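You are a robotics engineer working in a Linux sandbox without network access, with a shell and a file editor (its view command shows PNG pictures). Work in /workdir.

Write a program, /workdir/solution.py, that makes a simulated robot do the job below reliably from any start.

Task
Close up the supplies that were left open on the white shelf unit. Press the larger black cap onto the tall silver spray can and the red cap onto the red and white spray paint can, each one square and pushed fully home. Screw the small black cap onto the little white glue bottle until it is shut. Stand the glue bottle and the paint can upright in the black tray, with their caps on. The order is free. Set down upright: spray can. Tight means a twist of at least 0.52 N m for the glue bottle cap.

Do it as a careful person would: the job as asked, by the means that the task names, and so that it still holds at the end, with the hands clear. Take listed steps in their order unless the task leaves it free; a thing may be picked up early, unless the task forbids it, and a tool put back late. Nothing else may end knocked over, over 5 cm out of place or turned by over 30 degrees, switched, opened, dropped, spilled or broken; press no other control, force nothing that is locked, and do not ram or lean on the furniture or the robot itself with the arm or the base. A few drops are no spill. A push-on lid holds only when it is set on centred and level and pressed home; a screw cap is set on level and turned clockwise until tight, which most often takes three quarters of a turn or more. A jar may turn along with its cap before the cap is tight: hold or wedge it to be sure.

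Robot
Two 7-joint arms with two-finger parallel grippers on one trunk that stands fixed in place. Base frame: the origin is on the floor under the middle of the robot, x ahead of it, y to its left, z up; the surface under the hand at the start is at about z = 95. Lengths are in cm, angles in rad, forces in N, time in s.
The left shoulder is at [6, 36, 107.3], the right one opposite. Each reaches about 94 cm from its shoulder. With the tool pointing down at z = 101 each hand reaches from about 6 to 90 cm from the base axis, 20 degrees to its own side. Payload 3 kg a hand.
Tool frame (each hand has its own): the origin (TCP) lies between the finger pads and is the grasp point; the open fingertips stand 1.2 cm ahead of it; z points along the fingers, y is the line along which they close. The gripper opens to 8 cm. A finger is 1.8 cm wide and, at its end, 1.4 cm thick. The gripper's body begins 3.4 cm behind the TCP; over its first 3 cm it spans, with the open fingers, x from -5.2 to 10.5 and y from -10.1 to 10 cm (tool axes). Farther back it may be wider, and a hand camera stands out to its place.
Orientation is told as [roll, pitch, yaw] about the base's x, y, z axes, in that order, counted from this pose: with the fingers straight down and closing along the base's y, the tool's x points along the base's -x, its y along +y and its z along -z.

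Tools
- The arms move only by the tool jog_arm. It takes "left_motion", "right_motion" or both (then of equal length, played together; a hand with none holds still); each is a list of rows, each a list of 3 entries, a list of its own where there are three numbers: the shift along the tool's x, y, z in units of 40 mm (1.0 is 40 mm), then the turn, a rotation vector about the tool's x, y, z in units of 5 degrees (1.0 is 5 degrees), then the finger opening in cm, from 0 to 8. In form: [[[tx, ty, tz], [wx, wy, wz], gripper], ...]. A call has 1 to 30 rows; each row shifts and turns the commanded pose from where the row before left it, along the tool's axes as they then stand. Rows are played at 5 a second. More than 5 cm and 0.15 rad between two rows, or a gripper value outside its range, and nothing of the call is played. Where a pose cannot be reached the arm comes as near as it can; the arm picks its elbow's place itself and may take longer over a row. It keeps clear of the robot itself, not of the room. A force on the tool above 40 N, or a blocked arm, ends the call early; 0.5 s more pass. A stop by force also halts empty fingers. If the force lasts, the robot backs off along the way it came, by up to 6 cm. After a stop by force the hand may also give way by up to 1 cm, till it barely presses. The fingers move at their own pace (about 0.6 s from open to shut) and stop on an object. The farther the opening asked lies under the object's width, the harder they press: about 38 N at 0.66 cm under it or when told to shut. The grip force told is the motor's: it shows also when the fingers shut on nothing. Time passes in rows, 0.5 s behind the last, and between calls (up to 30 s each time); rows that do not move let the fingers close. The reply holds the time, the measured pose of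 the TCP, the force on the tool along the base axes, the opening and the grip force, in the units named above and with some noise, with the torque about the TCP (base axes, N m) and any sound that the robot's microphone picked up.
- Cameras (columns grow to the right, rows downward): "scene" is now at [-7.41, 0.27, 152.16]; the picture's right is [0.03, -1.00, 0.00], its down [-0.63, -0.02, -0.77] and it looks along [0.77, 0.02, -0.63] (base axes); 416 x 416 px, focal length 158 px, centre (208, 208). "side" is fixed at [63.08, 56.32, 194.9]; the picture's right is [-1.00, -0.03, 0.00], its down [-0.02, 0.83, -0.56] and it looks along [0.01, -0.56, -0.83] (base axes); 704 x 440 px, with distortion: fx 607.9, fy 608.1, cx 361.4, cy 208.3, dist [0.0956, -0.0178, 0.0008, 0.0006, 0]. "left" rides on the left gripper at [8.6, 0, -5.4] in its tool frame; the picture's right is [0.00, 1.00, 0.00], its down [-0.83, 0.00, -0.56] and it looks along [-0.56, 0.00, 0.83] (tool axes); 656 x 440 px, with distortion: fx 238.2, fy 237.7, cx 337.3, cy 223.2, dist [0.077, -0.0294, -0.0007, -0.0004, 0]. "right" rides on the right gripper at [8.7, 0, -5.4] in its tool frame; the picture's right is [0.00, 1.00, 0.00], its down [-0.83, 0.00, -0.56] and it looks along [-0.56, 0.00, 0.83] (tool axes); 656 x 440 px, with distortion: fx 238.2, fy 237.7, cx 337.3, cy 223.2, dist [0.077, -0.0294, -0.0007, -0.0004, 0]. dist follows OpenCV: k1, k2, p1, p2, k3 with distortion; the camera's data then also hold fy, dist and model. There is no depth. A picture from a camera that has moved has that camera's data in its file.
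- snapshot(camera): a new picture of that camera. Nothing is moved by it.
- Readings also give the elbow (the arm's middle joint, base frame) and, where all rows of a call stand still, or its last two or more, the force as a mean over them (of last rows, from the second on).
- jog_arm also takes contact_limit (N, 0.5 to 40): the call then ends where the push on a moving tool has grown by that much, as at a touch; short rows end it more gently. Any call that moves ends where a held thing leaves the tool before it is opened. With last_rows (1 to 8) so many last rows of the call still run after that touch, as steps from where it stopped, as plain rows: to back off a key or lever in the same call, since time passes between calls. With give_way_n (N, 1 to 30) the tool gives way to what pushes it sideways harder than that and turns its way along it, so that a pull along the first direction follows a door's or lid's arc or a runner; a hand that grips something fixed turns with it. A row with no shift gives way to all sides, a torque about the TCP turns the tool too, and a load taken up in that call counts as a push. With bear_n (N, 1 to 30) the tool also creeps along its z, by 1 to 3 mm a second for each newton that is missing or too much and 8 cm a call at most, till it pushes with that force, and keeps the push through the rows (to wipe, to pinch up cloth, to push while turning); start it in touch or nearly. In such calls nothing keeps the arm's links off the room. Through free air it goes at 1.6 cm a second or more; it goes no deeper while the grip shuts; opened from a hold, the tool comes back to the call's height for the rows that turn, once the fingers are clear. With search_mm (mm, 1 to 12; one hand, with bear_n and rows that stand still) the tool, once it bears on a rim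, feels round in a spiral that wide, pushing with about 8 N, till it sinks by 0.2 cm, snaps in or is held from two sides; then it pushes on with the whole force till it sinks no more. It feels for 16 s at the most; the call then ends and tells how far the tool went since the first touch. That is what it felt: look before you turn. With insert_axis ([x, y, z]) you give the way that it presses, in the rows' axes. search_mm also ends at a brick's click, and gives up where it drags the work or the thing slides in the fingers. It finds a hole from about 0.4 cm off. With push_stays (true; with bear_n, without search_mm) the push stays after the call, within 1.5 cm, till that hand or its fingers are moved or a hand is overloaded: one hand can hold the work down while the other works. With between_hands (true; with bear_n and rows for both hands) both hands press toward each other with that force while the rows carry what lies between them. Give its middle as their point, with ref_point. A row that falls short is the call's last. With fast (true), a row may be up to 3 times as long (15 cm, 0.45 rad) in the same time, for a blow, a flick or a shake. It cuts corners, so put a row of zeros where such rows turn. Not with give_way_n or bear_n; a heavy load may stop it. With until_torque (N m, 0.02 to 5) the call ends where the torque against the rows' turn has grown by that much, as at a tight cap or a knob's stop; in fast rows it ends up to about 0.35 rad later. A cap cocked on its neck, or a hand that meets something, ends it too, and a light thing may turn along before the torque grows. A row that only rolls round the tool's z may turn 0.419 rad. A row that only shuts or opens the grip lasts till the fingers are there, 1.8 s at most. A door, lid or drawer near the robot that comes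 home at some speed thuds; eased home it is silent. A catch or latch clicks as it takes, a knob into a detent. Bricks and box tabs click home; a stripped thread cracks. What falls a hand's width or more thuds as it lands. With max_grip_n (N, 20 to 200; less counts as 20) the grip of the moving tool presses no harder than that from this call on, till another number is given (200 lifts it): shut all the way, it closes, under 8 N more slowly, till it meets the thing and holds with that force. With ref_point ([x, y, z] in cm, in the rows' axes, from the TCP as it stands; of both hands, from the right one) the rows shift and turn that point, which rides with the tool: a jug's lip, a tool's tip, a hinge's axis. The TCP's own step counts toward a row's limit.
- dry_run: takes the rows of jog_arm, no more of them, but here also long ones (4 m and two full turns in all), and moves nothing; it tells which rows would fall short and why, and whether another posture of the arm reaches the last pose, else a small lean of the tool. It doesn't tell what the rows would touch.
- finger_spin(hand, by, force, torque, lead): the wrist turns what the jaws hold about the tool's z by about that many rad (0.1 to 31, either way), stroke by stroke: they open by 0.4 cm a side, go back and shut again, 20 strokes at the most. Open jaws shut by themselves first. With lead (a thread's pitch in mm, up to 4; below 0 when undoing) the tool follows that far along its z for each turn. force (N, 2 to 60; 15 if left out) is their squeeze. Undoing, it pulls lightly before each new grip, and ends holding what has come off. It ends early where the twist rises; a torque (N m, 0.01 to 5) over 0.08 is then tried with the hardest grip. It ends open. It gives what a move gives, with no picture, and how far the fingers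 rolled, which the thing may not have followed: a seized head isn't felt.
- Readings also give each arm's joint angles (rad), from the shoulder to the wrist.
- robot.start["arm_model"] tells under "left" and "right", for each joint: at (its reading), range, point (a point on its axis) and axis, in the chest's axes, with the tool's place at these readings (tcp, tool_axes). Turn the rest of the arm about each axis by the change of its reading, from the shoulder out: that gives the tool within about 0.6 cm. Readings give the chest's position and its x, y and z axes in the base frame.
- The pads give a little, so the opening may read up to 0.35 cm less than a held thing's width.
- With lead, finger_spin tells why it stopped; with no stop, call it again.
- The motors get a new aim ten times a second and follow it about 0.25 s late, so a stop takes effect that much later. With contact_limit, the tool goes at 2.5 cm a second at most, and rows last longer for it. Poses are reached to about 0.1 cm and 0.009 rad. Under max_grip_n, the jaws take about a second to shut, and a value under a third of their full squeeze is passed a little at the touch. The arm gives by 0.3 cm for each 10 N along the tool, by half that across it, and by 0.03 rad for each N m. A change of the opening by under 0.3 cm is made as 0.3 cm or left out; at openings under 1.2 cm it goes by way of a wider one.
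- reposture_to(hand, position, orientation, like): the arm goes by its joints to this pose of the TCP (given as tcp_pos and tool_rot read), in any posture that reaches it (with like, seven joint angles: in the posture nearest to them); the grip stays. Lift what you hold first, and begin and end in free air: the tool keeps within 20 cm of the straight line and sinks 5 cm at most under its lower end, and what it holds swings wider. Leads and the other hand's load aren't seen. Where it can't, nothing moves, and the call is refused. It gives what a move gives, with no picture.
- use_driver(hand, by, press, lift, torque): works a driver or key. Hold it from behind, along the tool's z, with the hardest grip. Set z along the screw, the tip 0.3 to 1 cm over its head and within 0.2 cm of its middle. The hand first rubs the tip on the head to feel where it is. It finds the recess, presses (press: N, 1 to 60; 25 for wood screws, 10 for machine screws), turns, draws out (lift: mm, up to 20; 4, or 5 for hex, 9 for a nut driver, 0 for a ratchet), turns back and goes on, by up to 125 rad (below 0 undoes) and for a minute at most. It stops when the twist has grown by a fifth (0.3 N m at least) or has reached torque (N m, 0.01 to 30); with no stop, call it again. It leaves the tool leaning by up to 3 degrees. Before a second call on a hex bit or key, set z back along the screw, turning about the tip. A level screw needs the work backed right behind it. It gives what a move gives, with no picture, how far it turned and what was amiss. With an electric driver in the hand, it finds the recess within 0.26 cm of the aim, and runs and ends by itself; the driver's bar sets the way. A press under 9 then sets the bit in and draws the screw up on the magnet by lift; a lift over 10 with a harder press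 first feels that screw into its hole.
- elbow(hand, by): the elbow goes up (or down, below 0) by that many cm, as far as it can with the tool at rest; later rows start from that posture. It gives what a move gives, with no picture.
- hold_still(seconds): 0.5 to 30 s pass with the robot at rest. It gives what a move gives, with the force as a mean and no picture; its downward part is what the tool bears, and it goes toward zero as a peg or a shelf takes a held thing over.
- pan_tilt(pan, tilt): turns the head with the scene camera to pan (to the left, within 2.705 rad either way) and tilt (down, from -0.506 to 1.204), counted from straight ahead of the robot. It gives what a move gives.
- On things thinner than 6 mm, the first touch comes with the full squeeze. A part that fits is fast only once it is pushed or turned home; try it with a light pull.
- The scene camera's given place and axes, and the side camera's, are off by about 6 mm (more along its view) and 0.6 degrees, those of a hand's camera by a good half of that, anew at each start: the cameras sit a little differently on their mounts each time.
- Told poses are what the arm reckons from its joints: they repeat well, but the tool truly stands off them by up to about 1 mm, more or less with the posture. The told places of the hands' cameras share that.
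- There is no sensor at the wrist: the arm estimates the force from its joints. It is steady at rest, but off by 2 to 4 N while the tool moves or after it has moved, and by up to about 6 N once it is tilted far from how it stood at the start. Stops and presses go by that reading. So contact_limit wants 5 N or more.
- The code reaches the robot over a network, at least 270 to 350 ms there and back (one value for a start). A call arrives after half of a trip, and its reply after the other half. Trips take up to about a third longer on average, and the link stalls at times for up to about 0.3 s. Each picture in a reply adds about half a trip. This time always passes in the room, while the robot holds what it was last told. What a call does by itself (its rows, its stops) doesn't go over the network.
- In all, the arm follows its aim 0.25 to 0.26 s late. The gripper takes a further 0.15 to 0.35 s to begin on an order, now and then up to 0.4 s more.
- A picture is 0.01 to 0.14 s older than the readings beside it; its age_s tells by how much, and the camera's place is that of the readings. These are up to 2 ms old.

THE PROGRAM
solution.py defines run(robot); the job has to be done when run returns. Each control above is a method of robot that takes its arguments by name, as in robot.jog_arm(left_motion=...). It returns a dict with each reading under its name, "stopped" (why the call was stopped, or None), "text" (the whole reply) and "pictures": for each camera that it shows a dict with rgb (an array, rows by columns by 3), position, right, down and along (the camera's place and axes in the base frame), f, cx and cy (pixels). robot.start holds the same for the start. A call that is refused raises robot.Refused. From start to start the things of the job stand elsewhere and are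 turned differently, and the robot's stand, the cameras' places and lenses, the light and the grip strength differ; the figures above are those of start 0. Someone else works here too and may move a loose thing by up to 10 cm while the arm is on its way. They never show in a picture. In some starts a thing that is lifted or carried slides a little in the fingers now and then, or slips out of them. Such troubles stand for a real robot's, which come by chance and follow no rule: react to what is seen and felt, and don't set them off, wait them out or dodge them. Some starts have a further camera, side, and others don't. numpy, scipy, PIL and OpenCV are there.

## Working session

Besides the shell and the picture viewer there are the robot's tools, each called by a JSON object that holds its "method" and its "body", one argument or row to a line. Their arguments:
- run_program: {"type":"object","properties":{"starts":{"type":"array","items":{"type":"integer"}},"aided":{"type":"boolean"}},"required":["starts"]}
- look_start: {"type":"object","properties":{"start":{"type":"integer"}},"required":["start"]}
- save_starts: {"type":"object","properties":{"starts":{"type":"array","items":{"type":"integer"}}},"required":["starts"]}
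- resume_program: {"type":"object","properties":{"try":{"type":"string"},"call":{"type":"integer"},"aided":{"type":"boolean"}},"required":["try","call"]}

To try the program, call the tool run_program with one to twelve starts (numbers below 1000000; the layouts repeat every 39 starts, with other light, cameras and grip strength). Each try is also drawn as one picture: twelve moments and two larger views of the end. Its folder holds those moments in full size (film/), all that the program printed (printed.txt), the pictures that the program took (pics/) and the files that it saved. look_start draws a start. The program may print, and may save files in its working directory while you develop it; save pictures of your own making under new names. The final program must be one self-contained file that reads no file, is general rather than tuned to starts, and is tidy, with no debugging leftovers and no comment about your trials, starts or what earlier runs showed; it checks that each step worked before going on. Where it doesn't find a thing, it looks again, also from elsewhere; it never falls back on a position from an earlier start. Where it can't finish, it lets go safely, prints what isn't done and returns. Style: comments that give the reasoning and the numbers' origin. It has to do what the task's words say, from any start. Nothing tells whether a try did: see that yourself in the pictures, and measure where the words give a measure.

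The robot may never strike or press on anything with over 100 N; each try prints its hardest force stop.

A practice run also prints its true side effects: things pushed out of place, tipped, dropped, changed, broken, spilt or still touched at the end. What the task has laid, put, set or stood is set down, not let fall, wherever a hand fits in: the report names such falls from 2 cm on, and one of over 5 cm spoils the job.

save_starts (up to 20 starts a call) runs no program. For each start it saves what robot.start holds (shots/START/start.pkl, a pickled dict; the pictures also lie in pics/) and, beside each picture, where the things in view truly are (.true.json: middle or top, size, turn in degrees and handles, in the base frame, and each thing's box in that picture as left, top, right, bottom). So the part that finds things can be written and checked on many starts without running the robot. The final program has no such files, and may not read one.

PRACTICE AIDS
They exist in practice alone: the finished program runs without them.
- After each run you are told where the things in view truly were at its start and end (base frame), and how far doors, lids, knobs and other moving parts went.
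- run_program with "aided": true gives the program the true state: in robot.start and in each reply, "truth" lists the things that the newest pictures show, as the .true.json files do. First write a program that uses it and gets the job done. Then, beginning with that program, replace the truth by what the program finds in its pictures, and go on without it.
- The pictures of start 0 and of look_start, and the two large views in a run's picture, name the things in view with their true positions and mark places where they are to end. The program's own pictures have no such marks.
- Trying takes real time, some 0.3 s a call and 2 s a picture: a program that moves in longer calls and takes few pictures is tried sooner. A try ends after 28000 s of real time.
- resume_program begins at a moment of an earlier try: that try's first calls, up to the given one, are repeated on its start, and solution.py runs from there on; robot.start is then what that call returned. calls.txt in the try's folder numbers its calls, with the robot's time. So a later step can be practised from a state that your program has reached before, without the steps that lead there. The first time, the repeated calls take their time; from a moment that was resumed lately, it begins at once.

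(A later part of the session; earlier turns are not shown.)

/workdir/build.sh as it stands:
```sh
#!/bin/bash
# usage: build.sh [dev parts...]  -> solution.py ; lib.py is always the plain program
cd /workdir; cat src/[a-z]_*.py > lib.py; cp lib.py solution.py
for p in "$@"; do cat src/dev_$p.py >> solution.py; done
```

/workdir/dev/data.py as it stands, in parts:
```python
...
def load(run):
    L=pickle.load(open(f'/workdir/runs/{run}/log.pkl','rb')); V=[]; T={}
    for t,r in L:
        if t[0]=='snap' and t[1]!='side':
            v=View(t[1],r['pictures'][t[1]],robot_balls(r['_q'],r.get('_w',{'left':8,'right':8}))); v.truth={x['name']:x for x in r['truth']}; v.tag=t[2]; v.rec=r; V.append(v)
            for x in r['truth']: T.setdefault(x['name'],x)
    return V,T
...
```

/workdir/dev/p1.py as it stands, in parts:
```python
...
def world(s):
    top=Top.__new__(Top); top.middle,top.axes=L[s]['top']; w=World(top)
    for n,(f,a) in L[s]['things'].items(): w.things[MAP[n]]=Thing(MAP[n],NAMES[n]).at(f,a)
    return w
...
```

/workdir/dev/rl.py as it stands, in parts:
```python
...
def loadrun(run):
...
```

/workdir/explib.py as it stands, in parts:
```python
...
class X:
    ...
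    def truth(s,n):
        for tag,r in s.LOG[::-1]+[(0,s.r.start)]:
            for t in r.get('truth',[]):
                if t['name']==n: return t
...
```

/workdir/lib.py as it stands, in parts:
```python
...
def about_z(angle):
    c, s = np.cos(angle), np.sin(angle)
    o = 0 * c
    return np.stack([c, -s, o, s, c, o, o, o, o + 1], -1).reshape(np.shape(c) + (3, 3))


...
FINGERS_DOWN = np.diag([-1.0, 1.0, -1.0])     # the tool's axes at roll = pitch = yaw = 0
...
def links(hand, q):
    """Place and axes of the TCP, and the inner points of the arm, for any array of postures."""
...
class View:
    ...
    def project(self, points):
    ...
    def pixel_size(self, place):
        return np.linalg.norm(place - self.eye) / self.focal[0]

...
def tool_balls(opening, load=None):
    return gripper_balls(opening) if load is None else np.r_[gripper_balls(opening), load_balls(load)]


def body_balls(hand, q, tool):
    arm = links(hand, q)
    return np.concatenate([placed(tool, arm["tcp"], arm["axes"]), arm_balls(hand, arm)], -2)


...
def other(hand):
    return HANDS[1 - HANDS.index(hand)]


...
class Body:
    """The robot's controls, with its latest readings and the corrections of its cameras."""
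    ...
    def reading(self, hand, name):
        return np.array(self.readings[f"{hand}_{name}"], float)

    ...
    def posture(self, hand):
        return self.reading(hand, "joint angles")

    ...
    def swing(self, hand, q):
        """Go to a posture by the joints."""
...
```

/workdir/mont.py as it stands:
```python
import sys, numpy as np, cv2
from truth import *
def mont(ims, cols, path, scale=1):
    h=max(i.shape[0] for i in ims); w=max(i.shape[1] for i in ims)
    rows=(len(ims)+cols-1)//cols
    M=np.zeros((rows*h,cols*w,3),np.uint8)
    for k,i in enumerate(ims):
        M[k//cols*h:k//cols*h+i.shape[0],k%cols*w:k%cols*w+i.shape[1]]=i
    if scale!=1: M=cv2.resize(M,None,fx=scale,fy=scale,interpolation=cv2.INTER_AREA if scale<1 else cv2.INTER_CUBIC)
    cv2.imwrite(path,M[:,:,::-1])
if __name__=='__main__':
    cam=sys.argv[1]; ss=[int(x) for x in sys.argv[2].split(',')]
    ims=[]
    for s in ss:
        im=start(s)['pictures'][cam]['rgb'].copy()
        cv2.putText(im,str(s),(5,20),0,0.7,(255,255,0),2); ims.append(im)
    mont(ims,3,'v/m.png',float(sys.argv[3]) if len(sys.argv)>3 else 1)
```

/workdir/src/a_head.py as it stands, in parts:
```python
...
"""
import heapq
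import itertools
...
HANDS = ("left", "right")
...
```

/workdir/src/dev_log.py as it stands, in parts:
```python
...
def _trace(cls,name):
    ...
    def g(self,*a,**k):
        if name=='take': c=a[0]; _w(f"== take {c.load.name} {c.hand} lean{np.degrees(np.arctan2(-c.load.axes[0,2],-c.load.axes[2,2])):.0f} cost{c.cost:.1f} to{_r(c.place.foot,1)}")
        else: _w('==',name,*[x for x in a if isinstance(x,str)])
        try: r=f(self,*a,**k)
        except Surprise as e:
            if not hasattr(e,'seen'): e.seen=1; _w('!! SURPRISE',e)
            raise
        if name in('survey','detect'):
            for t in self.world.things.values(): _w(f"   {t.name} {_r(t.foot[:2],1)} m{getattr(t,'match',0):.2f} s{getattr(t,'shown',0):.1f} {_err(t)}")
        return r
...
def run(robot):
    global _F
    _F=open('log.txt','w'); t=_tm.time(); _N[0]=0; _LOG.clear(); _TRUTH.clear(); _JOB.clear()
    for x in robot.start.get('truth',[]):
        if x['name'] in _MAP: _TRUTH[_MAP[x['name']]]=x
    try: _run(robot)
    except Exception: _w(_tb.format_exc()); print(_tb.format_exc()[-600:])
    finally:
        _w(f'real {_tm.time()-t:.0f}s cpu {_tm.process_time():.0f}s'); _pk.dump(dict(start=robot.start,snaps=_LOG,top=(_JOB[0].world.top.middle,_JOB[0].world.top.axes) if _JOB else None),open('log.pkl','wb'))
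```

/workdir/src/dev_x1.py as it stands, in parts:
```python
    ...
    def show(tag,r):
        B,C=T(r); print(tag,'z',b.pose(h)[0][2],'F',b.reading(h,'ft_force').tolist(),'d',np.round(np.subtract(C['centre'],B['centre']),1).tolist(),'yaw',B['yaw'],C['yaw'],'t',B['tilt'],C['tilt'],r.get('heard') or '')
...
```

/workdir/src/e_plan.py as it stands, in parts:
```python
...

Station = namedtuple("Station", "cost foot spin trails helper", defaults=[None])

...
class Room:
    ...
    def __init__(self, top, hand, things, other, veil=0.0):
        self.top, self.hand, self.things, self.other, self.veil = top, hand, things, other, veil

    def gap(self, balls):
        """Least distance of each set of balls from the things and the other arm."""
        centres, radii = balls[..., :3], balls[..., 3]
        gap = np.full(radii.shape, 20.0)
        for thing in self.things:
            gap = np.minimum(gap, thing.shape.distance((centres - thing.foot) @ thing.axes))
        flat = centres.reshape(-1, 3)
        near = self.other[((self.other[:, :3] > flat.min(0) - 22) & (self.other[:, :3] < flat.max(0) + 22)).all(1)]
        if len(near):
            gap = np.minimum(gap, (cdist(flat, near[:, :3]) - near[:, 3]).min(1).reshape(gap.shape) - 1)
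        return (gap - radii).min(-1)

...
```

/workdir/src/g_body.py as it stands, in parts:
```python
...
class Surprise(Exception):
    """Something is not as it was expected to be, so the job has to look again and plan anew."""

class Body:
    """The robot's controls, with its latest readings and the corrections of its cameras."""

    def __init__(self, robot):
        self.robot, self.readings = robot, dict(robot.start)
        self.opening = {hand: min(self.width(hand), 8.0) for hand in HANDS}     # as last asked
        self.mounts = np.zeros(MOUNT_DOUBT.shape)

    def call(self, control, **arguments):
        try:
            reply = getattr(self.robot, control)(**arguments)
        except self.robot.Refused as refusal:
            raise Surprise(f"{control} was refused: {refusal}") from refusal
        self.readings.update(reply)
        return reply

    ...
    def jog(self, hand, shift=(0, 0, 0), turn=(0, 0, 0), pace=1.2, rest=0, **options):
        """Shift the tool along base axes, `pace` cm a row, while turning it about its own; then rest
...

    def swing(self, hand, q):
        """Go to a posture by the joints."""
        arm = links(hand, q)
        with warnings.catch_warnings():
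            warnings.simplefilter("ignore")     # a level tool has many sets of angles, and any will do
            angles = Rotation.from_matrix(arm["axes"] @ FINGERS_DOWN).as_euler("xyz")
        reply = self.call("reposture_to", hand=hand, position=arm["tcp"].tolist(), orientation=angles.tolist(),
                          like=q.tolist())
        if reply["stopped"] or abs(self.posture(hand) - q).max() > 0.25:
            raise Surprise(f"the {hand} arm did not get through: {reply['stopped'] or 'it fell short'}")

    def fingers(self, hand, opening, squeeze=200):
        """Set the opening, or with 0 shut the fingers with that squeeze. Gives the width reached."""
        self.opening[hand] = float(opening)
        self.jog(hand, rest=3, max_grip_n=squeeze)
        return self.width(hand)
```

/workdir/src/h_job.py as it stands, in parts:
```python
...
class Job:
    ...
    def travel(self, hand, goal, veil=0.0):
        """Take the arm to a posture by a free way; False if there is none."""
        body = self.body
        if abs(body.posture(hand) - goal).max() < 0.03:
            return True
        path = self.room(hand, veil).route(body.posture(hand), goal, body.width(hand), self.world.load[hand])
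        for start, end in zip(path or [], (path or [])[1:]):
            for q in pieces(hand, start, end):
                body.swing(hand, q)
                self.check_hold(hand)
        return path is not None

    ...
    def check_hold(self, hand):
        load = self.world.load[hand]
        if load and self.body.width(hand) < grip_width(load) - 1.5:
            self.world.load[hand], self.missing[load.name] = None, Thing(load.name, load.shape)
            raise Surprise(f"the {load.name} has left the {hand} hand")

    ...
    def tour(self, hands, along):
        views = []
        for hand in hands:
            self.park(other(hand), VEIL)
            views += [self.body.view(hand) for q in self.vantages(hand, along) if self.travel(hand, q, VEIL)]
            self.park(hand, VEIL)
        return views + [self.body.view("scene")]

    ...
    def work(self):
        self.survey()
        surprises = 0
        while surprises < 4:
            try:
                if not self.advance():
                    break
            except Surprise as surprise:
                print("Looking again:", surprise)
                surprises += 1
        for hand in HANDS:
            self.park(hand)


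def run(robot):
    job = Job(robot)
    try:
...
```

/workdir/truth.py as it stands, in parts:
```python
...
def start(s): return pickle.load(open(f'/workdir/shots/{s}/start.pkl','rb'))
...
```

{"method": "resume_program", "body": {
  "try": "015_start22",
  "call": 112,
  "aided": true
}}

```text
start 22: the program ran to its end; ended at 260 s after 6 calls; force stops 0; side effects: ledge bottle/cap is still touched; picture: runs/018_start22/film.png
truly, at the start (base frame, cm): hair spray can middle [61.6, 26.1, 108.1], turned 99.0 degrees; spray can middle [45.9, 4.5, 103.9], turned 37.0 degrees; glue bottle middle [57.3, -25.2, 100.3], turned 80.0 degrees; black tray middle [73.2, -4.2, 98.5], turned 99.0 degrees; hair spray button middle [61.6, 26.1, 122.5], slid to -0.0 (shut 0.0, open 0.4); hair spray cap middle [49.1, 18.8, 97.2], turned -45.0 degrees; lid middle [34.2, 4.0, 97.6], turned -45.0 degrees
truly, at the end (base frame, cm): hair spray can middle [61.6, 26.1, 108.1], turned 99.0 degrees; spray can middle [45.9, 4.5, 103.9], turned 37.0 degrees; glue bottle middle [44.7, -13.9, 109.8], turned 18.0 degrees; black tray middle [73.2, -4.2, 98.5], turned 99.0 degrees; glue bottle cap middle [44.7, -13.9, 114.9], turned 146.0 degrees; lid middle [45.9, 4.5, 112.3], turned -59.0 degrees; hair spray cap middle [61.6, 26.1, 123.0], turned -76.0 degrees
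truly, parts that move: hair spray button slides from 0 (shut) to 4 (open) mm: -0 at the start, -0 to -0 on the way, -0 at the end
0 0.15 ok [0.01, -0.0, -0.0, 0.0, -0.01, -0.0, 0.01] [-0.0, 0.0, 0.0] [-9.0, 29.0, 135.0] [-10.0, 29.0, 135.0]
0 0.3 ok [0.01, 0.0, -0.0, -0.0, -0.01, 0.0, 0.01] [0.1, -0.0, -0.0] [-12.0, 30.0, 134.0] [-12.0, 30.0, 134.0]
0 0.5 ok [0.0, 0.0, 0.0, -0.0, -0.0, 0.0, 0.0] [0.0, -0.0, 0.0] [-16.0, 31.0, 131.0] [-16.0, 31.0, 131.0]
0 1 there; nothing moved [-0.37, 0.29, -0.31, -0.31, 0.21, 0.6, -0.56] [11.4, 22.5, 0.8] [-23.0, 39.0, 123.0] [-16.0, 31.0, 131.0]
1 0.7 rough: it fell short [0.2, 0.24, -0.11, -0.04, -0.44, 0.16, 0.31] [-0.1, -0.0, -0.0] [-23.0, 31.0, 122.0] [-18.0, 36.0, 129.0]
1 1 ok [0.01, 0.02, -0.01, -0.0, -0.06, 0.01, 0.04] [-0.0, 0.0, 0.0] [-22.0, 28.0, 122.0] [-22.0, 28.0, 123.0]
time: 260.2
left_tcp_pos: [30.51, -4.12, 121.48]
left_tool_rot: [0.009, -1.4, -0.016]
left_ft_force: [-2.0, 2.3, 2.4]
left_torque: [-0.25, 0.15, -0.03]
left_grip_width: 5.85
left_gripper_force: 0.0
left_joint angles: [-0.026, -1.187, 1.087, 2.588, -0.401, 0.456, 1.429]
left_elbow: [-21.69, 28.01, 12
```

```bash
cd /workdir && cat > src/dev_x2.py <<'E'
def run(robot):
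    b=Body(robot); h='left'
    P=[b.posture(h)]+[np.array(x) for x in ([0.27,-1.28,0.63,2.5,-0.41,0.76,1.01],[-0.04,-1.21,1.1,2.59,-0.34,0.45,1.39],[-0.48,-1.24,1.51,2.33,-0.27,0.34,1.62])]
    for i,s in ((0,.5),(0,.5),(0,.6),(0,.7),(0,.8),(0,.9),(0,.7),(0,0),(0,.4)):
        q=P[i]+s*(P[i+1]-P[i])
        try: b.swing(h,q); m='ok'
        except Surprise as e: m=str(e)[-9:]
        print(i,s,m,np.round(b.posture(h)-q,2).tolist(),np.round(links(h,q)['elbow']).tolist(),np.round(b.reading(h,'elbow')).tolist(),np.round(links(h,b.posture(h))['wrist']).tolist())
E
./build.sh x2
```

```text
(no output)
```

{"method": "resume_program", "body": {
  "try": "015_start22",
  "call": 112,
  "aided": true
}}

```text
start 22: the program ran to its end; ended at 270 s after 9 calls; force stops 0; side effects: ledge bottle/cap is still touched; picture: runs/019_start22/film.png
truly, at the start (base frame, cm): hair spray can middle [61.6, 26.1, 108.1], turned 99.0 degrees; spray can middle [45.9, 4.5, 103.9], turned 37.0 degrees; glue bottle middle [57.3, -25.2, 100.3], turned 80.0 degrees; black tray middle [73.2, -4.2, 98.5], turned 99.0 degrees; hair spray button middle [61.6, 26.1, 122.5], slid to -0.0 (shut 0.0, open 0.4); hair spray cap middle [49.1, 18.8, 97.2], turned -45.0 degrees; lid middle [34.2, 4.0, 97.6], turned -45.0 degrees
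truly, at the end (base frame, cm): hair spray can middle [61.6, 26.1, 108.1], turned 99.0 degrees; spray can middle [45.9, 4.5, 103.9], turned 37.0 degrees; glue bottle middle [44.7, -13.9, 109.8], turned 18.0 degrees; black tray middle [73.2, -4.2, 98.5], turned 99.0 degrees; glue bottle cap middle [44.7, -13.9, 114.9], turned 146.0 degrees; lid middle [45.9, 4.5, 112.3], turned -59.0 degrees; hair spray cap middle [61.6, 26.1, 123.0], turned -76.0 degrees
truly, parts that move: hair spray button slides from 0 (shut) to 4 (open) mm: -0 at the start, -0 to -0 on the way, -0 at the end
0 0.5 ell short [1.24, 0.1, -0.48, -0.09, -0.69, 0.48, 0.61] [-16.0, 31.0, 131.0] [-1.0, 54.0, 133.0] [18.0, 27.0, 154.0]
0 0.5 ok [0.0, 0.0, 0.0, -0.0, -0.0, 0.0, 0.01] [-16.0, 31.0, 131.0] [-16.0, 31.0, 131.0] [17.0, 23.0, 151.0]
0 0.6 ok [-0.0, 0.0, -0.0, -0.0, 0.0, 0.0, -0.0] [-18.0, 32.0, 130.0] [-18.0, 32.0, 130.0] [15.0, 20.0, 149.0]
0 0.7 ok [0.05, 0.02, -0.02, -0.0, -0.05, 0.01, 0.04] [-19.0, 34.0, 128.0] [-19.0, 35.0, 129.0] [12.0, 18.0, 147.0]
0 0.8 ok [0.11, 0.06, -0.04, -0.01, -0.12, 0.04, 0.1] [-21.0, 35.0, 126.0] [-19.0, 38.0, 128.0] [9.0, 16.0, 144.0]
0 0.9 ell short [0.44, 0.23, -0.16, -0.05, -0.46, 0.24, 0.33] [-22.0, 37.0, 125.0] [-14.0, 47.0, 131.0] [7.0, 16.0, 144.0]
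0 0.7 ok [0.05, 0.02, -0.02, -0.0, -0.05, 0.01, 0.04] [-19.0, 34.0, 128.0] [-19.0, 35.0, 129.0] [12.0, 18.0, 147.0]
0 0 ok [0.01, 0.0, -0.01, 0.0, -0.0, -0.0, 0.0] [-7.0, 29.0, 137.0] [-7.0, 30.0, 137.0] [22.0, 44.0, 159.0]
0 0.4 ok [0.0, 0.0, 0.0, -0.0, -0.01, 0.01, 0.0] [-14.0, 30.0, 132.0] [-14.0, 30.0, 132.0] [19.0, 27.0, 153.0]
```

```bash
cd /workdir
cat > dev/t22.py <<'E'
from rl import *
np.set_printoptions(precision=1,suppress=True,linewidth=200)
P=[np.array([-0.45,-0.71,-0.01,1.9,0,1.96,-0.11])]+[np.array(x) for x in ([0.27,-1.28,0.63,2.5,-0.41,0.76,1.01],[-0.04,-1.21,1.1,2.59,-0.34,0.45,1.39],[-0.48,-1.24,1.51,2.33,-0.27,0.34,1.62])]
mast=np.array([(-9,0,z) for z in range(100,150,3)]); head=np.array([[-8,0,152]])
for i,s in [(0,0),(0,.5),(0,.6),(0,.7),(0,.8),(0,.9),(0,1),(1,.7),(1,.85),(1,1),(2,.5),(2,.7),(2,.85),(2,1)]:
    q=P[i]+s*(P[i+1]-P[i]); B=body_balls('left',q,tool_balls(6))
    print(i,s,np.round([(cdist(B[:,:3],m).min(1)-B[:,3]).min() for m in(mast,head)],1))
print(about_z(0),[ (v['position']) for v in [pickle.load(open(f'/workdir/shots/{k}/start.pkl','rb'))['pictures']['scene'] for k in (0,1,2,29)]])
E
python3 dev/t22.py
```

```text
0 0 [20.9 24.6]
0 0.5 [18.9 19.9]
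0 0.6 [16.7 19. ]
0 0.7 [14.9 18.1]
0 0.8 [12.7 17.2]
0 0.9 [11.2 13. ]
0 1 [ 8.5 10.5]
1 0.7 [ 7.1 18.5]
1 0.85 [ 6.8 19.6]
1 1 [ 6.2 20.7]
2 0.5 [ 1.3 22. ]
2 0.7 [-0.4 23.7]
2 0.85 [-1.  25.4]
2 1 [-1.2 27.2]
[[ 1. -0.  0.]
 [ 0.  1.  0.]
 [ 0.  0.  1.]] [array([ -7.4,   0.3, 152.2]), array([ -6.8,   0.4, 153.7]), array([ -7. ,  -2.5, 154.7]), array([ -9. ,  -5.9, 153.5])]
```

```bash
cd /workdir && python3 - <<'E'
import re
p='src/e_plan.py'; s=open(p).read()
s=s.replace('''Station = namedtuple''','''# The mast between the arms, and the head with the berth that the robot's own planner gives it.
MAST_BALLS = np.array([(-9.0, 0.0, z, 3.0) for z in range(100, 140, 4)] + [(-8.0, 0.0, 152.0, 15.0)])

Station = namedtuple''')
s=s.replace('''        self.top, self.hand, self.things, self.other, self.veil = top, hand, things, other, veil
''','''        self.top, self.hand, self.things, self.veil = top, hand, things, veil
        self.other = np.r_[other, MAST_BALLS]
''')
s=s.replace('''        near = self.other[((self.other[:, :3] > flat.min(0) - 22) & (self.other[:, :3] < flat.max(0) + 22)).all(1)]
''','''        outside = np.maximum(flat.min(0) - self.other[:, :3], self.other[:, :3] - flat.max(0)).max(1)
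        near = self.other[outside < self.other[:, 3] + 14]
''')
open(p,'w').write(s)

p='src/g_body.py'; s=open(p).read()
old=s[s.index('    def swing(self'):s.index('    def fingers(self')]
new='''    def swing(self, hand, q, halvings=2):
        """Go to a posture by the joints. The robot's planner now and then refuses a long move, or
        takes it with the elbow elsewhere, where it takes both halves of it as they are."""
        arm = links(hand, q)
        with warnings.catch_warnings():
            warnings.simplefilter("ignore")     # a level tool has many sets of angles, and any will do
            angles = Rotation.from_matrix(arm["axes"] @ FINGERS_DOWN).as_euler("xyz")
        with contextlib.suppress(Refusal):
            stopped = self.call("reposture_to", hand=hand, position=arm["tcp"].tolist(),
                                orientation=angles.tolist(), like=q.tolist())["stopped"]
            if stopped:
                raise Surprise(f"the {hand} arm was stopped: {stopped}")
        if abs(self.posture(hand) - q).max() < 0.2:
            return True
        return halvings > 0 and all(self.swing(hand, part, halvings - 1) for part in ((self.posture(hand) + q) / 2, q))

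'''
s=s.replace(old,new)
s=s.replace('''class Body:''','''class Refusal(Surprise):
    """The robot did not take a call, and nothing has moved."""


class Body:''')
s=s.replace('raise Surprise(f"{control} was refused','raise Refusal(f"{control} was refused')
open(p,'w').write(s)
p='src/a_head.py'; s=open(p).read()
s=s.replace('import heapq','import contextlib\nimport heapq'); open(p,'w').write(s)

p='src/h_job.py'; s=open(p).read()
s=s.replace('''                body.swing(hand, q)
                self.check_hold(hand)
''','''                if not body.swing(hand, q):
                    return False
                self.check_hold(hand)
''')
s=s.replace('''                print("Looking again:", surprise)
                surprises += 1
''','''                print("Looking again:", surprise)
                surprises += 1
                for hand in HANDS:
                    if self.world.load[hand]:
                        self.body.jog(hand, rest=3)
                    with contextlib.suppress(Surprise):
                        self.check_hold(hand)
''')
open(p,'w').write(s)

p='src/dev_log.py'; s=open(p).read()
s=s.replace('''        if name=='take': c=a[0];''','''        if name=='take' and _TRUTH.get(a[0].load.name,{}).get('tilt',0)>20:
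            self.tour([a[0].hand],-38); raise SystemError('tipped '+a[0].load.name)
        if name=='take': c=a[0];''')
s=s.replace("print(_tb.format_exc()[-600:])","print(_tb.format_exc()[-150:])")
open(p,'w').write(s)
E
./build.sh log; cat > dev/show.py <<'E'
# usage: show.py RUN name n1,n2,.. [half]  -> crops round the true thing
from rl import *
V,top=loadrun(sys.argv[1]); name=sys.argv[2]; ims=[]; H=int(sys.argv[4]) if len(sys.argv)>4 else 60
for n in map(int,sys.argv[3].split(',')):
    v=V[n]; t=v.truth.get(name)
    if not t: continue
    c=v.project(np.array([t['centre']],float))[0]; h=max(H//3,int(5/v.pixel_size(np.array(t['centre']))))
    im=cv2.getRectSubPix(v.rgb,(2*h,2*h),tuple(map(float,c))); im=cv2.resize(im,(300,300),interpolation=cv2.INTER_CUBIC)
    im=(255*(im/255.)**.7).astype(np.uint8); cv2.putText(im,f"{n} t{t['tilt']}",(4,16),0,.55,(255,255,0),1); ims.append(im)
mont(ims,4,'/workdir/v/m.png')
E
python3 dev/show.py 015_start8 "black cap" 58,60,65,71,73,79,81,16
```

```text
(no output)
```

View /workdir/v/m.png

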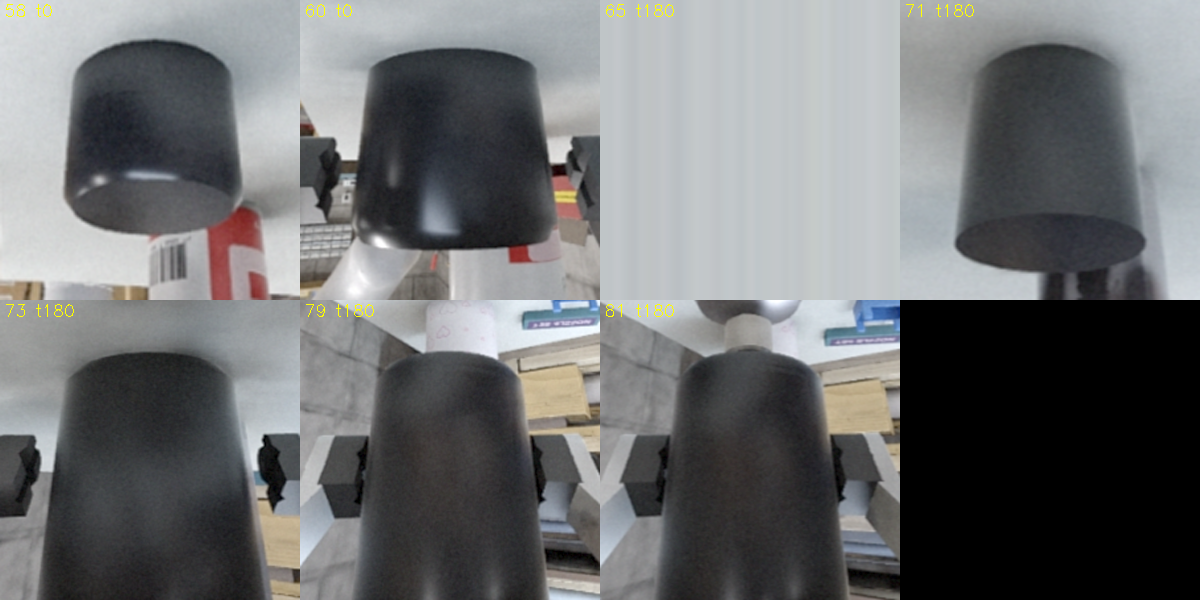

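{"method": "run_program", "body": {
  "starts": [2,3,5,6,7,9,10,11,12,13,22,15],
  "aided": true
}}

```text
start 2: the program ran to its end; ended at 437 s after 225 calls; force stops 0; side effects: none; picture: runs/020_start2/film.png
truly, at the start (base frame, cm): hair spray can middle [83.9, 11.6, 108.1], turned 118.0 degrees; spray can middle [73.8, -0.5, 103.9], turned -4.0 degrees; glue bottle middle [64.9, -21.8, 100.3], turned -84.0 degrees; black tray middle [97.2, -14.6, 98.5], turned -43.0 degrees
truly, at the end (base frame, cm): hair spray can middle [83.8, 11.5, 108.2], turned 117.0 degrees; spray can middle [87.4, -18.8, 104.3], turned -19.0 degrees; glue bottle middle [93.9, -22.7, 100.7], turned -58.0 degrees; black tray middle [97.2, -14.6, 98.5], turned -43.0 degrees
truly, parts that move: hair spray button slides from 0 (shut) to 4 (open) mm: -0 at the start, -0 to -0 on the way, -0 at the end; scrap crusher front roller turns from 0 (shut) to 360 (open) degrees: -0 at the start, -0 to -0 on the way, -0 at the end; scrap crusher rear roller turns from 0 (shut) to 360 (open) degrees: -0 at the start, -0 to -0 on the way, -0 at the end
Done.

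start 3: the program ran to its end; ended at 249 s after 112 calls; force stops 0; side effects: ledge bottle/cap is still touched; picture: runs/020_start3/film.png
truly, at the start (base frame, cm): hair spray can middle [52.0, 9.7, 108.1], turned 57.0 degrees; spray can middle [36.1, -3.5, 103.9], turned 117.0 degrees; glue bottle middle [69.6, -33.7, 100.3], turned -150.0 degrees; black tray middle [78.6, 2.6, 98.5], turned -32.0 degrees; hair spray button middle [52.0, 9.7, 122.5], slid to -0.0 (shut 0.0, open 0.4); glue bottle cap middle [51.1, -8.3, 95.8], turned -45.0 degrees; lid middle [44.1, 4.5, 97.6], turned -45.0 degrees
truly, at the end (base frame, cm): hair spray can middle [52.0, 9.7, 108.1], turned 57.0 degrees; spray can middle [36.1, -3.5, 103.9], turned 117.0 degrees; glue bottle middle [59.5, -19.3, 116.4], turned -85.0 degrees; black tray middle [78.6, 2.6, 98.5], turned -32.0 degrees; glue bottle cap middle [59.5, -19.2, 121.4], turned -154.0 degrees; lid middle [36.1, -3.5, 112.3], turned -77.0 degrees; hair spray button middle [52.0, 9.7, 122.5], slid to -0.0 (shut 0.0, open 0.4); hair spray cap middle [52.0, 9.7, 123.0], turned -30.0 degrees
truly, parts that move: hair spray button slides from 0 (shut) to 4 (open) mm: -0 at the start, -0 to -0 on the way, -0 at the end; scrap crusher front roller turns from 0 (shut) to 360 (open) degrees: -0 at the start, -0 to -0 on the way, -0 at the end; scrap crusher rear roller turns from 0 (shut) to 360 (open) degrees: -0 at the start, -0 to -0 on the way, -0 at the end
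Looking again: the silver can is not where it was
Looking again: there is no free way to the bottle for the second hand
Looking again: there is no free way to the bottle for the second hand
Looking again: there is no free way to the bottle for the second hand
Stopped: the right arm has no free way back
the glue cap is not tight; the glue bottle is not in the tray; the paint can is not in the tray

start 5: the program ran to its end; ended at 446 s after 224 calls; force stops 0; side effects: none; picture: runs/020_start5/film.png
truly, at the start (base frame, cm): hair spray can middle [66.8, 12.9, 108.1], turned 144.0 degrees; spray can middle [57.1, 1.2, 103.9], turned -49.0 degrees; glue bottle middle [68.3, -3.3, 100.3], turned -179.0 degrees; black tray middle [87.8, -5.8, 98.5], turned 128.0 degrees; hair spray button middle [66.8, 12.9, 122.5], slid to -0.0 (shut 0.0, open 0.4); lid middle [47.1, 7.5, 97.6], turned -45.0 degrees; hair spray cap middle [61.9, 22.3, 97.2], turned -45.0 degrees
truly, at the end (base frame, cm): hair spray can middle [66.8, 12.9, 108.1], turned 144.0 degrees; spray can middle [80.8, -8.7, 104.3], turned -62.0 degrees; glue bottle middle [82.5, -16.8, 100.7], turned -105.0 degrees; black tray middle [87.8, -5.8, 98.5], turned 128.0 degrees; hanging socket bar middle [52.7, 75.3, 124.5], turned -105.0 degrees; delta printer plug middle [49.9, 76.0, 115.9], turned -105.0 degrees
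truly, parts that move: hair spray button slides from 0 (shut) to 4 (open) mm: -0 at the start, -0 to -0 on the way, -0 at the end
Done.

start 6: the program ran to its end; ended at 451 s after 218 calls; force stops 0; side effects: none; picture: runs/020_start6/film.png
truly, at the start (base frame, cm): hair spray can middle [60.9, 6.2, 108.1], turned 104.0 degrees; spray can middle [75.2, -14.6, 103.9], turned 21.0 degrees; glue bottle middle [72.4, -24.6, 100.3], turned 54.0 degrees; black tray middle [89.8, 1.3, 98.5], turned 54.0 degrees; hair spray button middle [60.9, 6.2, 122.5], slid to -0.0 (shut 0.0, open 0.4); hair spray cap middle [58.4, 16.5, 97.2], turned -45.0 degrees; lid middle [43.6, 1.7, 97.6], turned -45.0 degrees
truly, at the end (base frame, cm): hair spray can middle [60.9, 6.2, 108.2], turned 104.0 degrees; spray can middle [84.6, 2.3, 104.3], turned 35.0 degrees; glue bottle middle [83.8, 12.1, 100.7], turned 89.0 degrees; black tray middle [89.8, 1.3, 98.5], turned 54.0 degrees; hanging socket bar middle [59.8, 75.3, 124.5], turned -105.0 degrees
truly, parts that move: hair spray button slides from 0 (shut) to 4 (open) mm: -0 at the start, -0 to -0 on the way, -0 at the end; scrap crusher front roller turns from 0 (shut) to 360 (open) degrees: -0 at the start, -0 to -0 on the way, -0 at the end; scrap crusher rear roller turns from 0 (shut) to 360 (open) degrees: -0 at the start, -0 to -0 on the way, -0 at the end
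Done.

start 7: the program ran to its end; ended at 465 s after 222 calls; force stops 0; side effects: none; picture: runs/020_start7/film.png
truly, at the start (base frame, cm): hair spray can middle [62.4, 17.7, 108.1], turned -55.0 degrees; spray can middle [71.3, -23.6, 103.9], turned 28.0 degrees; glue bottle middle [59.7, -28.0, 100.3], turned 122.0 degrees; black tray middle [90.2, 0.2, 98.5], turned -74.0 degrees; hair spray button middle [62.4, 17.7, 122.5], slid to -0.0 (shut 0.0, open 0.4); lid middle [42.4, -4.2, 97.6], turned -45.0 degrees; hair spray cap middle [57.2, 10.7, 97.2], turned -45.0 degrees
truly, at the end (base frame, cm): hair spray can middle [62.4, 17.8, 108.1], turned -56.0 degrees; spray can middle [79.7, 1.4, 104.3], turned 43.0 degrees; glue bottle middle [83.4, -4.5, 100.7], turned -142.0 degrees; black tray middle [90.2, 0.2, 98.5], turned -74.0 degrees; hanging socket bar middle [52.7, 75.3, 124.5], turned -105.0 degrees; delta printer plug middle [49.9, 76.0, 115.9], turned -105.0 degrees
truly, parts that move: hair spray button slides from 0 (shut) to 4 (open) mm: -0 at the start, -0 to -0 on the way, -0 at the end
Done.

start 9: the program ran to its end; ended at 457 s after 229 calls; force stops 0; side effects: none; picture: runs/020_start9/film.png
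truly, at the start (base frame, cm): hair spray can middle [71.0, 30.3, 108.1], turned 32.0 degrees; spray can middle [67.8, 19.0, 103.9], turned 148.0 degrees; glue bottle middle [71.8, -13.2, 100.3], turned -40.0 degrees; black tray middle [88.2, 2.3, 98.5], turned -144.0 degrees; hair spray button middle [71.0, 30.3, 122.5], slid to -0.0 (shut 0.0, open 0.4); lid middle [43.3, 2.0, 97.6], turned -45.0 degrees; glue bottle cap middle [50.3, -10.7, 95.8], turned -45.0 degrees; hair spray cap middle [58.1, 16.8, 97.2], turned -45.0 degrees
truly, at the end (base frame, cm): hair spray can middle [71.0, 30.3, 108.2], turned 33.0 degrees; spray can middle [79.0, 7.8, 104.3], turned 120.0 degrees; glue bottle middle [84.5, 2.8, 100.7], turned -9.0 degrees; black tray middle [88.2, 2.3, 98.5], turned -144.0 degrees; hanging socket bar middle [59.8, 75.3, 124.5], turned -105.0 degrees; delta printer plug middle [57.0, 76.0, 115.9], turned -105.0 degrees
truly, parts that move: hair spray button slides from 0 (shut) to 4 (open) mm: -0 at the start, -0 to -0 on the way, -0 at the end
Looking again: the left arm was stopped: stopped (left hand): the held thing left the tool; the commanded pose is now the measured one
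Done.

start 10: the program ran to its end; ended at 430 s after 208 calls; force stops 0; side effects: none; picture: runs/020_start10/film.png
truly, at the start (base frame, cm): hair spray can middle [59.3, 21.8, 108.1], turned 135.0 degrees; spray can middle [58.0, -9.8, 103.9], turned 152.0 degrees; glue bottle middle [59.9, -28.9, 100.3], turned 131.0 degrees; black tray middle [79.6, 5.8, 98.5], turned 126.0 degrees; hair spray button middle [59.3, 21.9, 122.5], slid to -0.0 (shut 0.0, open 0.4); hair spray cap middle [50.7, 17.2, 97.2], turned -45.0 degrees; lid middle [35.9, 2.3, 97.6], turned -45.0 degrees
truly, at the end (base frame, cm): hair spray can middle [59.3, 21.8, 108.2], turned 135.0 degrees; spray can middle [76.2, 6.1, 104.3], turned 150.0 degrees; glue bottle middle [72.3, -2.6, 100.7], turned -86.0 degrees; black tray middle [79.6, 5.8, 98.5], turned 126.0 degrees; hanging socket bar middle [52.7, 75.3, 124.5], turned -105.0 degrees; hair spray cap middle [59.3, 21.8, 123.0], turned -61.0 degrees; hair spray button middle [59.3, 21.8, 122.5], slid to -0.0 (shut 0.0, open 0.4)
truly, parts that move: hair spray button slides from 0 (shut) to 4 (open) mm: -0 at the start, -0 to -0 on the way, -0 at the end
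Done.

start 11: the program ran to its end; ended at 531 s after 261 calls; force stops 0; side effects: none; picture: runs/020_start11/film.png
truly, at the start (base frame, cm): hair spray can middle [75.7, 20.3, 108.1], turned 24.0 degrees; spray can middle [56.4, -11.5, 103.9], turned -51.0 degrees; glue bottle middle [75.0, 4.4, 100.3], turned 23.0 degrees; black tray middle [91.0, -7.5, 98.5], turned 133.0 degrees; hair spray button middle [75.7, 20.3, 122.5], slid to -0.0 (shut 0.0, open 0.4); lid middle [50.3, 10.7, 97.6], turned -45.0 degrees; hair spray cap middle [65.1, 25.6, 97.2], turned -45.0 degrees
truly, at the end (base frame, cm): hair spray can middle [75.7, 20.3, 108.1], turned 24.0 degrees; spray can middle [84.2, -10.7, 104.3], turned -52.0 degrees; glue bottle middle [87.1, -18.7, 100.7], turned -57.0 degrees; black tray middle [91.0, -7.5, 98.5], turned 133.0 degrees; hanging socket bar middle [52.7, 75.3, 124.5], turned -105.0 degrees; delta printer plug middle [49.9, 76.0, 115.9], turned -105.0 degrees
truly, parts that move: hair spray button slides from 0 (shut) to 4 (open) mm: -0 at the start, -0 to -0 on the way, -0 at the end
Looking again: the silver can is not where it was
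Done.

start 12: the program ran to its end; ended at 453 s after 225 calls; force stops 0; side effects: none; picture: runs/020_start12/film.png
truly, at the start (base frame, cm): hair spray can middle [66.0, 29.8, 108.1], turned 44.0 degrees; spray can middle [66.4, 11.5, 103.9], turned 72.0 degrees; glue bottle middle [75.9, -25.9, 100.3], turned -154.0 degrees; black tray middle [90.7, -4.0, 98.5], turned 151.0 degrees; hair spray button middle [66.0, 29.8, 122.5], slid to -0.0 (shut 0.0, open 0.4); glue bottle cap middle [51.9, -7.5, 95.8], turned -45.0 degrees; lid middle [44.8, 5.2, 97.6], turned -45.0 degrees; hair spray cap middle [59.7, 20.1, 97.2], turned -45.0 degrees
truly, at the end (base frame, cm): hair spray can middle [66.0, 29.9, 108.1], turned 44.0 degrees; spray can middle [87.6, -4.9, 104.3], turned 58.0 degrees; glue bottle middle [89.3, -12.5, 100.7], turned -130.0 degrees; black tray middle [90.7, -4.0, 98.5], turned 151.0 degrees; hanging socket bar middle [52.7, 75.3, 124.5], turned -105.0 degrees; delta printer plug middle [49.9, 76.0, 115.9], turned -105.0 degrees; hair spray cap middle [66.0, 29.9, 123.0], turned -73.0 degrees; hair spray button middle [66.0, 29.9, 122.5], slid to -0.0 (shut 0.0, open 0.4)
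truly, parts that move: hair spray button slides from 0 (shut) to 4 (open) mm: -0 at the start, -0 to -0 on the way, -0 at the end
Done.

start 13: the program ran to its end; ended at 624 s after 342 calls; force stops 0; side effects: none; picture: runs/020_start13/film.png
truly, at the start (base frame, cm): hair spray can middle [74.9, 25.4, 108.1], turned -45.0 degrees; spray can middle [68.2, 15.0, 103.9], turned 17.0 degrees; glue bottle middle [79.6, -6.3, 100.3], turned -148.0 degrees; black tray middle [90.4, 2.8, 98.5], turned 45.0 degrees; hair spray button middle [74.9, 25.4, 122.5], slid to -0.0 (shut 0.0, open 0.4); glue bottle cap middle [53.7, -5.7, 95.8], turned -45.0 degrees; lid middle [46.6, 7.0, 97.6], turned -45.0 degrees; hair spray cap middle [61.4, 21.9, 97.2], turned -45.0 degrees
truly, at the end (base frame, cm): hair spray can middle [74.9, 25.4, 108.2], turned -45.0 degrees; spray can middle [83.8, 6.6, 104.3], turned 33.0 degrees; glue bottle middle [92.2, -6.1, 100.7], turned -104.0 degrees; black tray middle [90.4, 2.8, 98.5], turned 45.0 degrees; hanging socket bar middle [52.7, 75.3, 124.5], turned -105.0 degrees; delta printer plug middle [49.9, 76.0, 115.9], turned -105.0 degrees
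truly, parts that move: hair spray button slides from 0 (shut) to 4 (open) mm: -0 at the start, -0 to -0 on the way, -0 at the end
Looking again: the glue cap did not go onto the neck
Done.

start 22: the program ran to its end; ended at 555 s after 310 calls; force stops 0; side effects: none; picture: runs/020_start22/film.png
truly, at the start (base frame, cm): hair spray can middle [61.6, 26.1, 108.1], turned 99.0 degrees; spray can middle [45.9, 4.5, 103.9], turned 37.0 degrees; glue bottle middle [57.3, -25.2, 100.3], turned 80.0 degrees; black tray middle [73.2, -4.2, 98.5], turned 99.0 degrees; hair spray button middle [61.6, 26.1, 122.5], slid to -0.0 (shut 0.0, open 0.4); hair spray cap middle [49.1, 18.8, 97.2], turned -45.0 degrees; lid middle [34.2, 4.0, 97.6], turned -45.0 degrees
truly, at the end (base frame, cm): hair spray can middle [61.6, 26.1, 108.1], turned 100.0 degrees; spray can middle [71.1, -6.6, 104.3], turned 23.0 degrees; glue bottle middle [64.5, -3.1, 100.7], turned 18.0 degrees; black tray middle [73.2, -4.2, 98.5], turned 99.0 degrees; hanging socket bar middle [52.7, 75.3, 124.5], turned -105.0 degrees; delta printer plug middle [49.9, 76.0, 115.9], turned -105.0 degrees; hair spray cap middle [61.6, 26.1, 123.0], turned -78.0 degrees; hair spray button middle [61.6, 26.1, 122.5], slid to -0.0 (shut 0.0, open 0.4)
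truly, parts that move: hair spray button slides from 0 (shut) to 4 (open) mm: -0 at the start, -0 to -0 on the way, -0 at the end
Looking again: the glue cap did not go onto the neck
Done.

start 15: the program ran to its end; ended at 459 s after 228 calls; force stops 0; side effects: none; picture: runs/020_start15/film.png
truly, at the start (base frame, cm): hair spray can middle [56.0, 25.5, 108.1], turned -69.0 degrees; spray can middle [71.3, -18.4, 103.9], turned 130.0 degrees; glue bottle middle [78.4, -26.7, 100.3], turned 65.0 degrees; black tray middle [92.3, 2.1, 98.5], turned -159.0 degrees; hair spray button middle [56.0, 25.5, 122.5], slid to -0.0 (shut 0.0, open 0.4); glue bottle cap middle [49.8, -17.3, 95.8], turned -45.0 degrees
truly, at the end (base frame, cm): hair spray can middle [56.0, 25.4, 108.1], turned -69.0 degrees; spray can middle [87.8, 7.7, 104.3], turned 160.0 degrees; glue bottle middle [92.7, -6.3, 100.7], turned 151.0 degrees; black tray middle [92.3, 2.0, 98.5], turned -159.0 degrees; hair spray cap middle [56.0, 25.4, 123.0], turned -45.0 degrees; hair spray button middle [56.0, 25.4, 122.5], slid to -0.0 (shut 0.0, open 0.4); hanging socket bar middle [52.7, 75.3, 124.5], turned -105.0 degrees; delta printer plug middle [49.9, 76.0, 115.9], turned -105.0 degrees
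truly, parts that move: hair spray button slides from 0 (shut) to 4 (open) mm: -0 at the start, -0 to -0 on the way, -0 at the end; scrap crusher front roller turns from 0 (shut) to 360 (open) degrees: -0 at the start, -0 to -0 on the way, -0 at the end; scrap crusher rear roller turns from 0 (shut) to 360 (open) degrees: -0 at the start, -0 to -0 on the way, -0 at the end
Looking again: the silver can is not where it was
Done.
```

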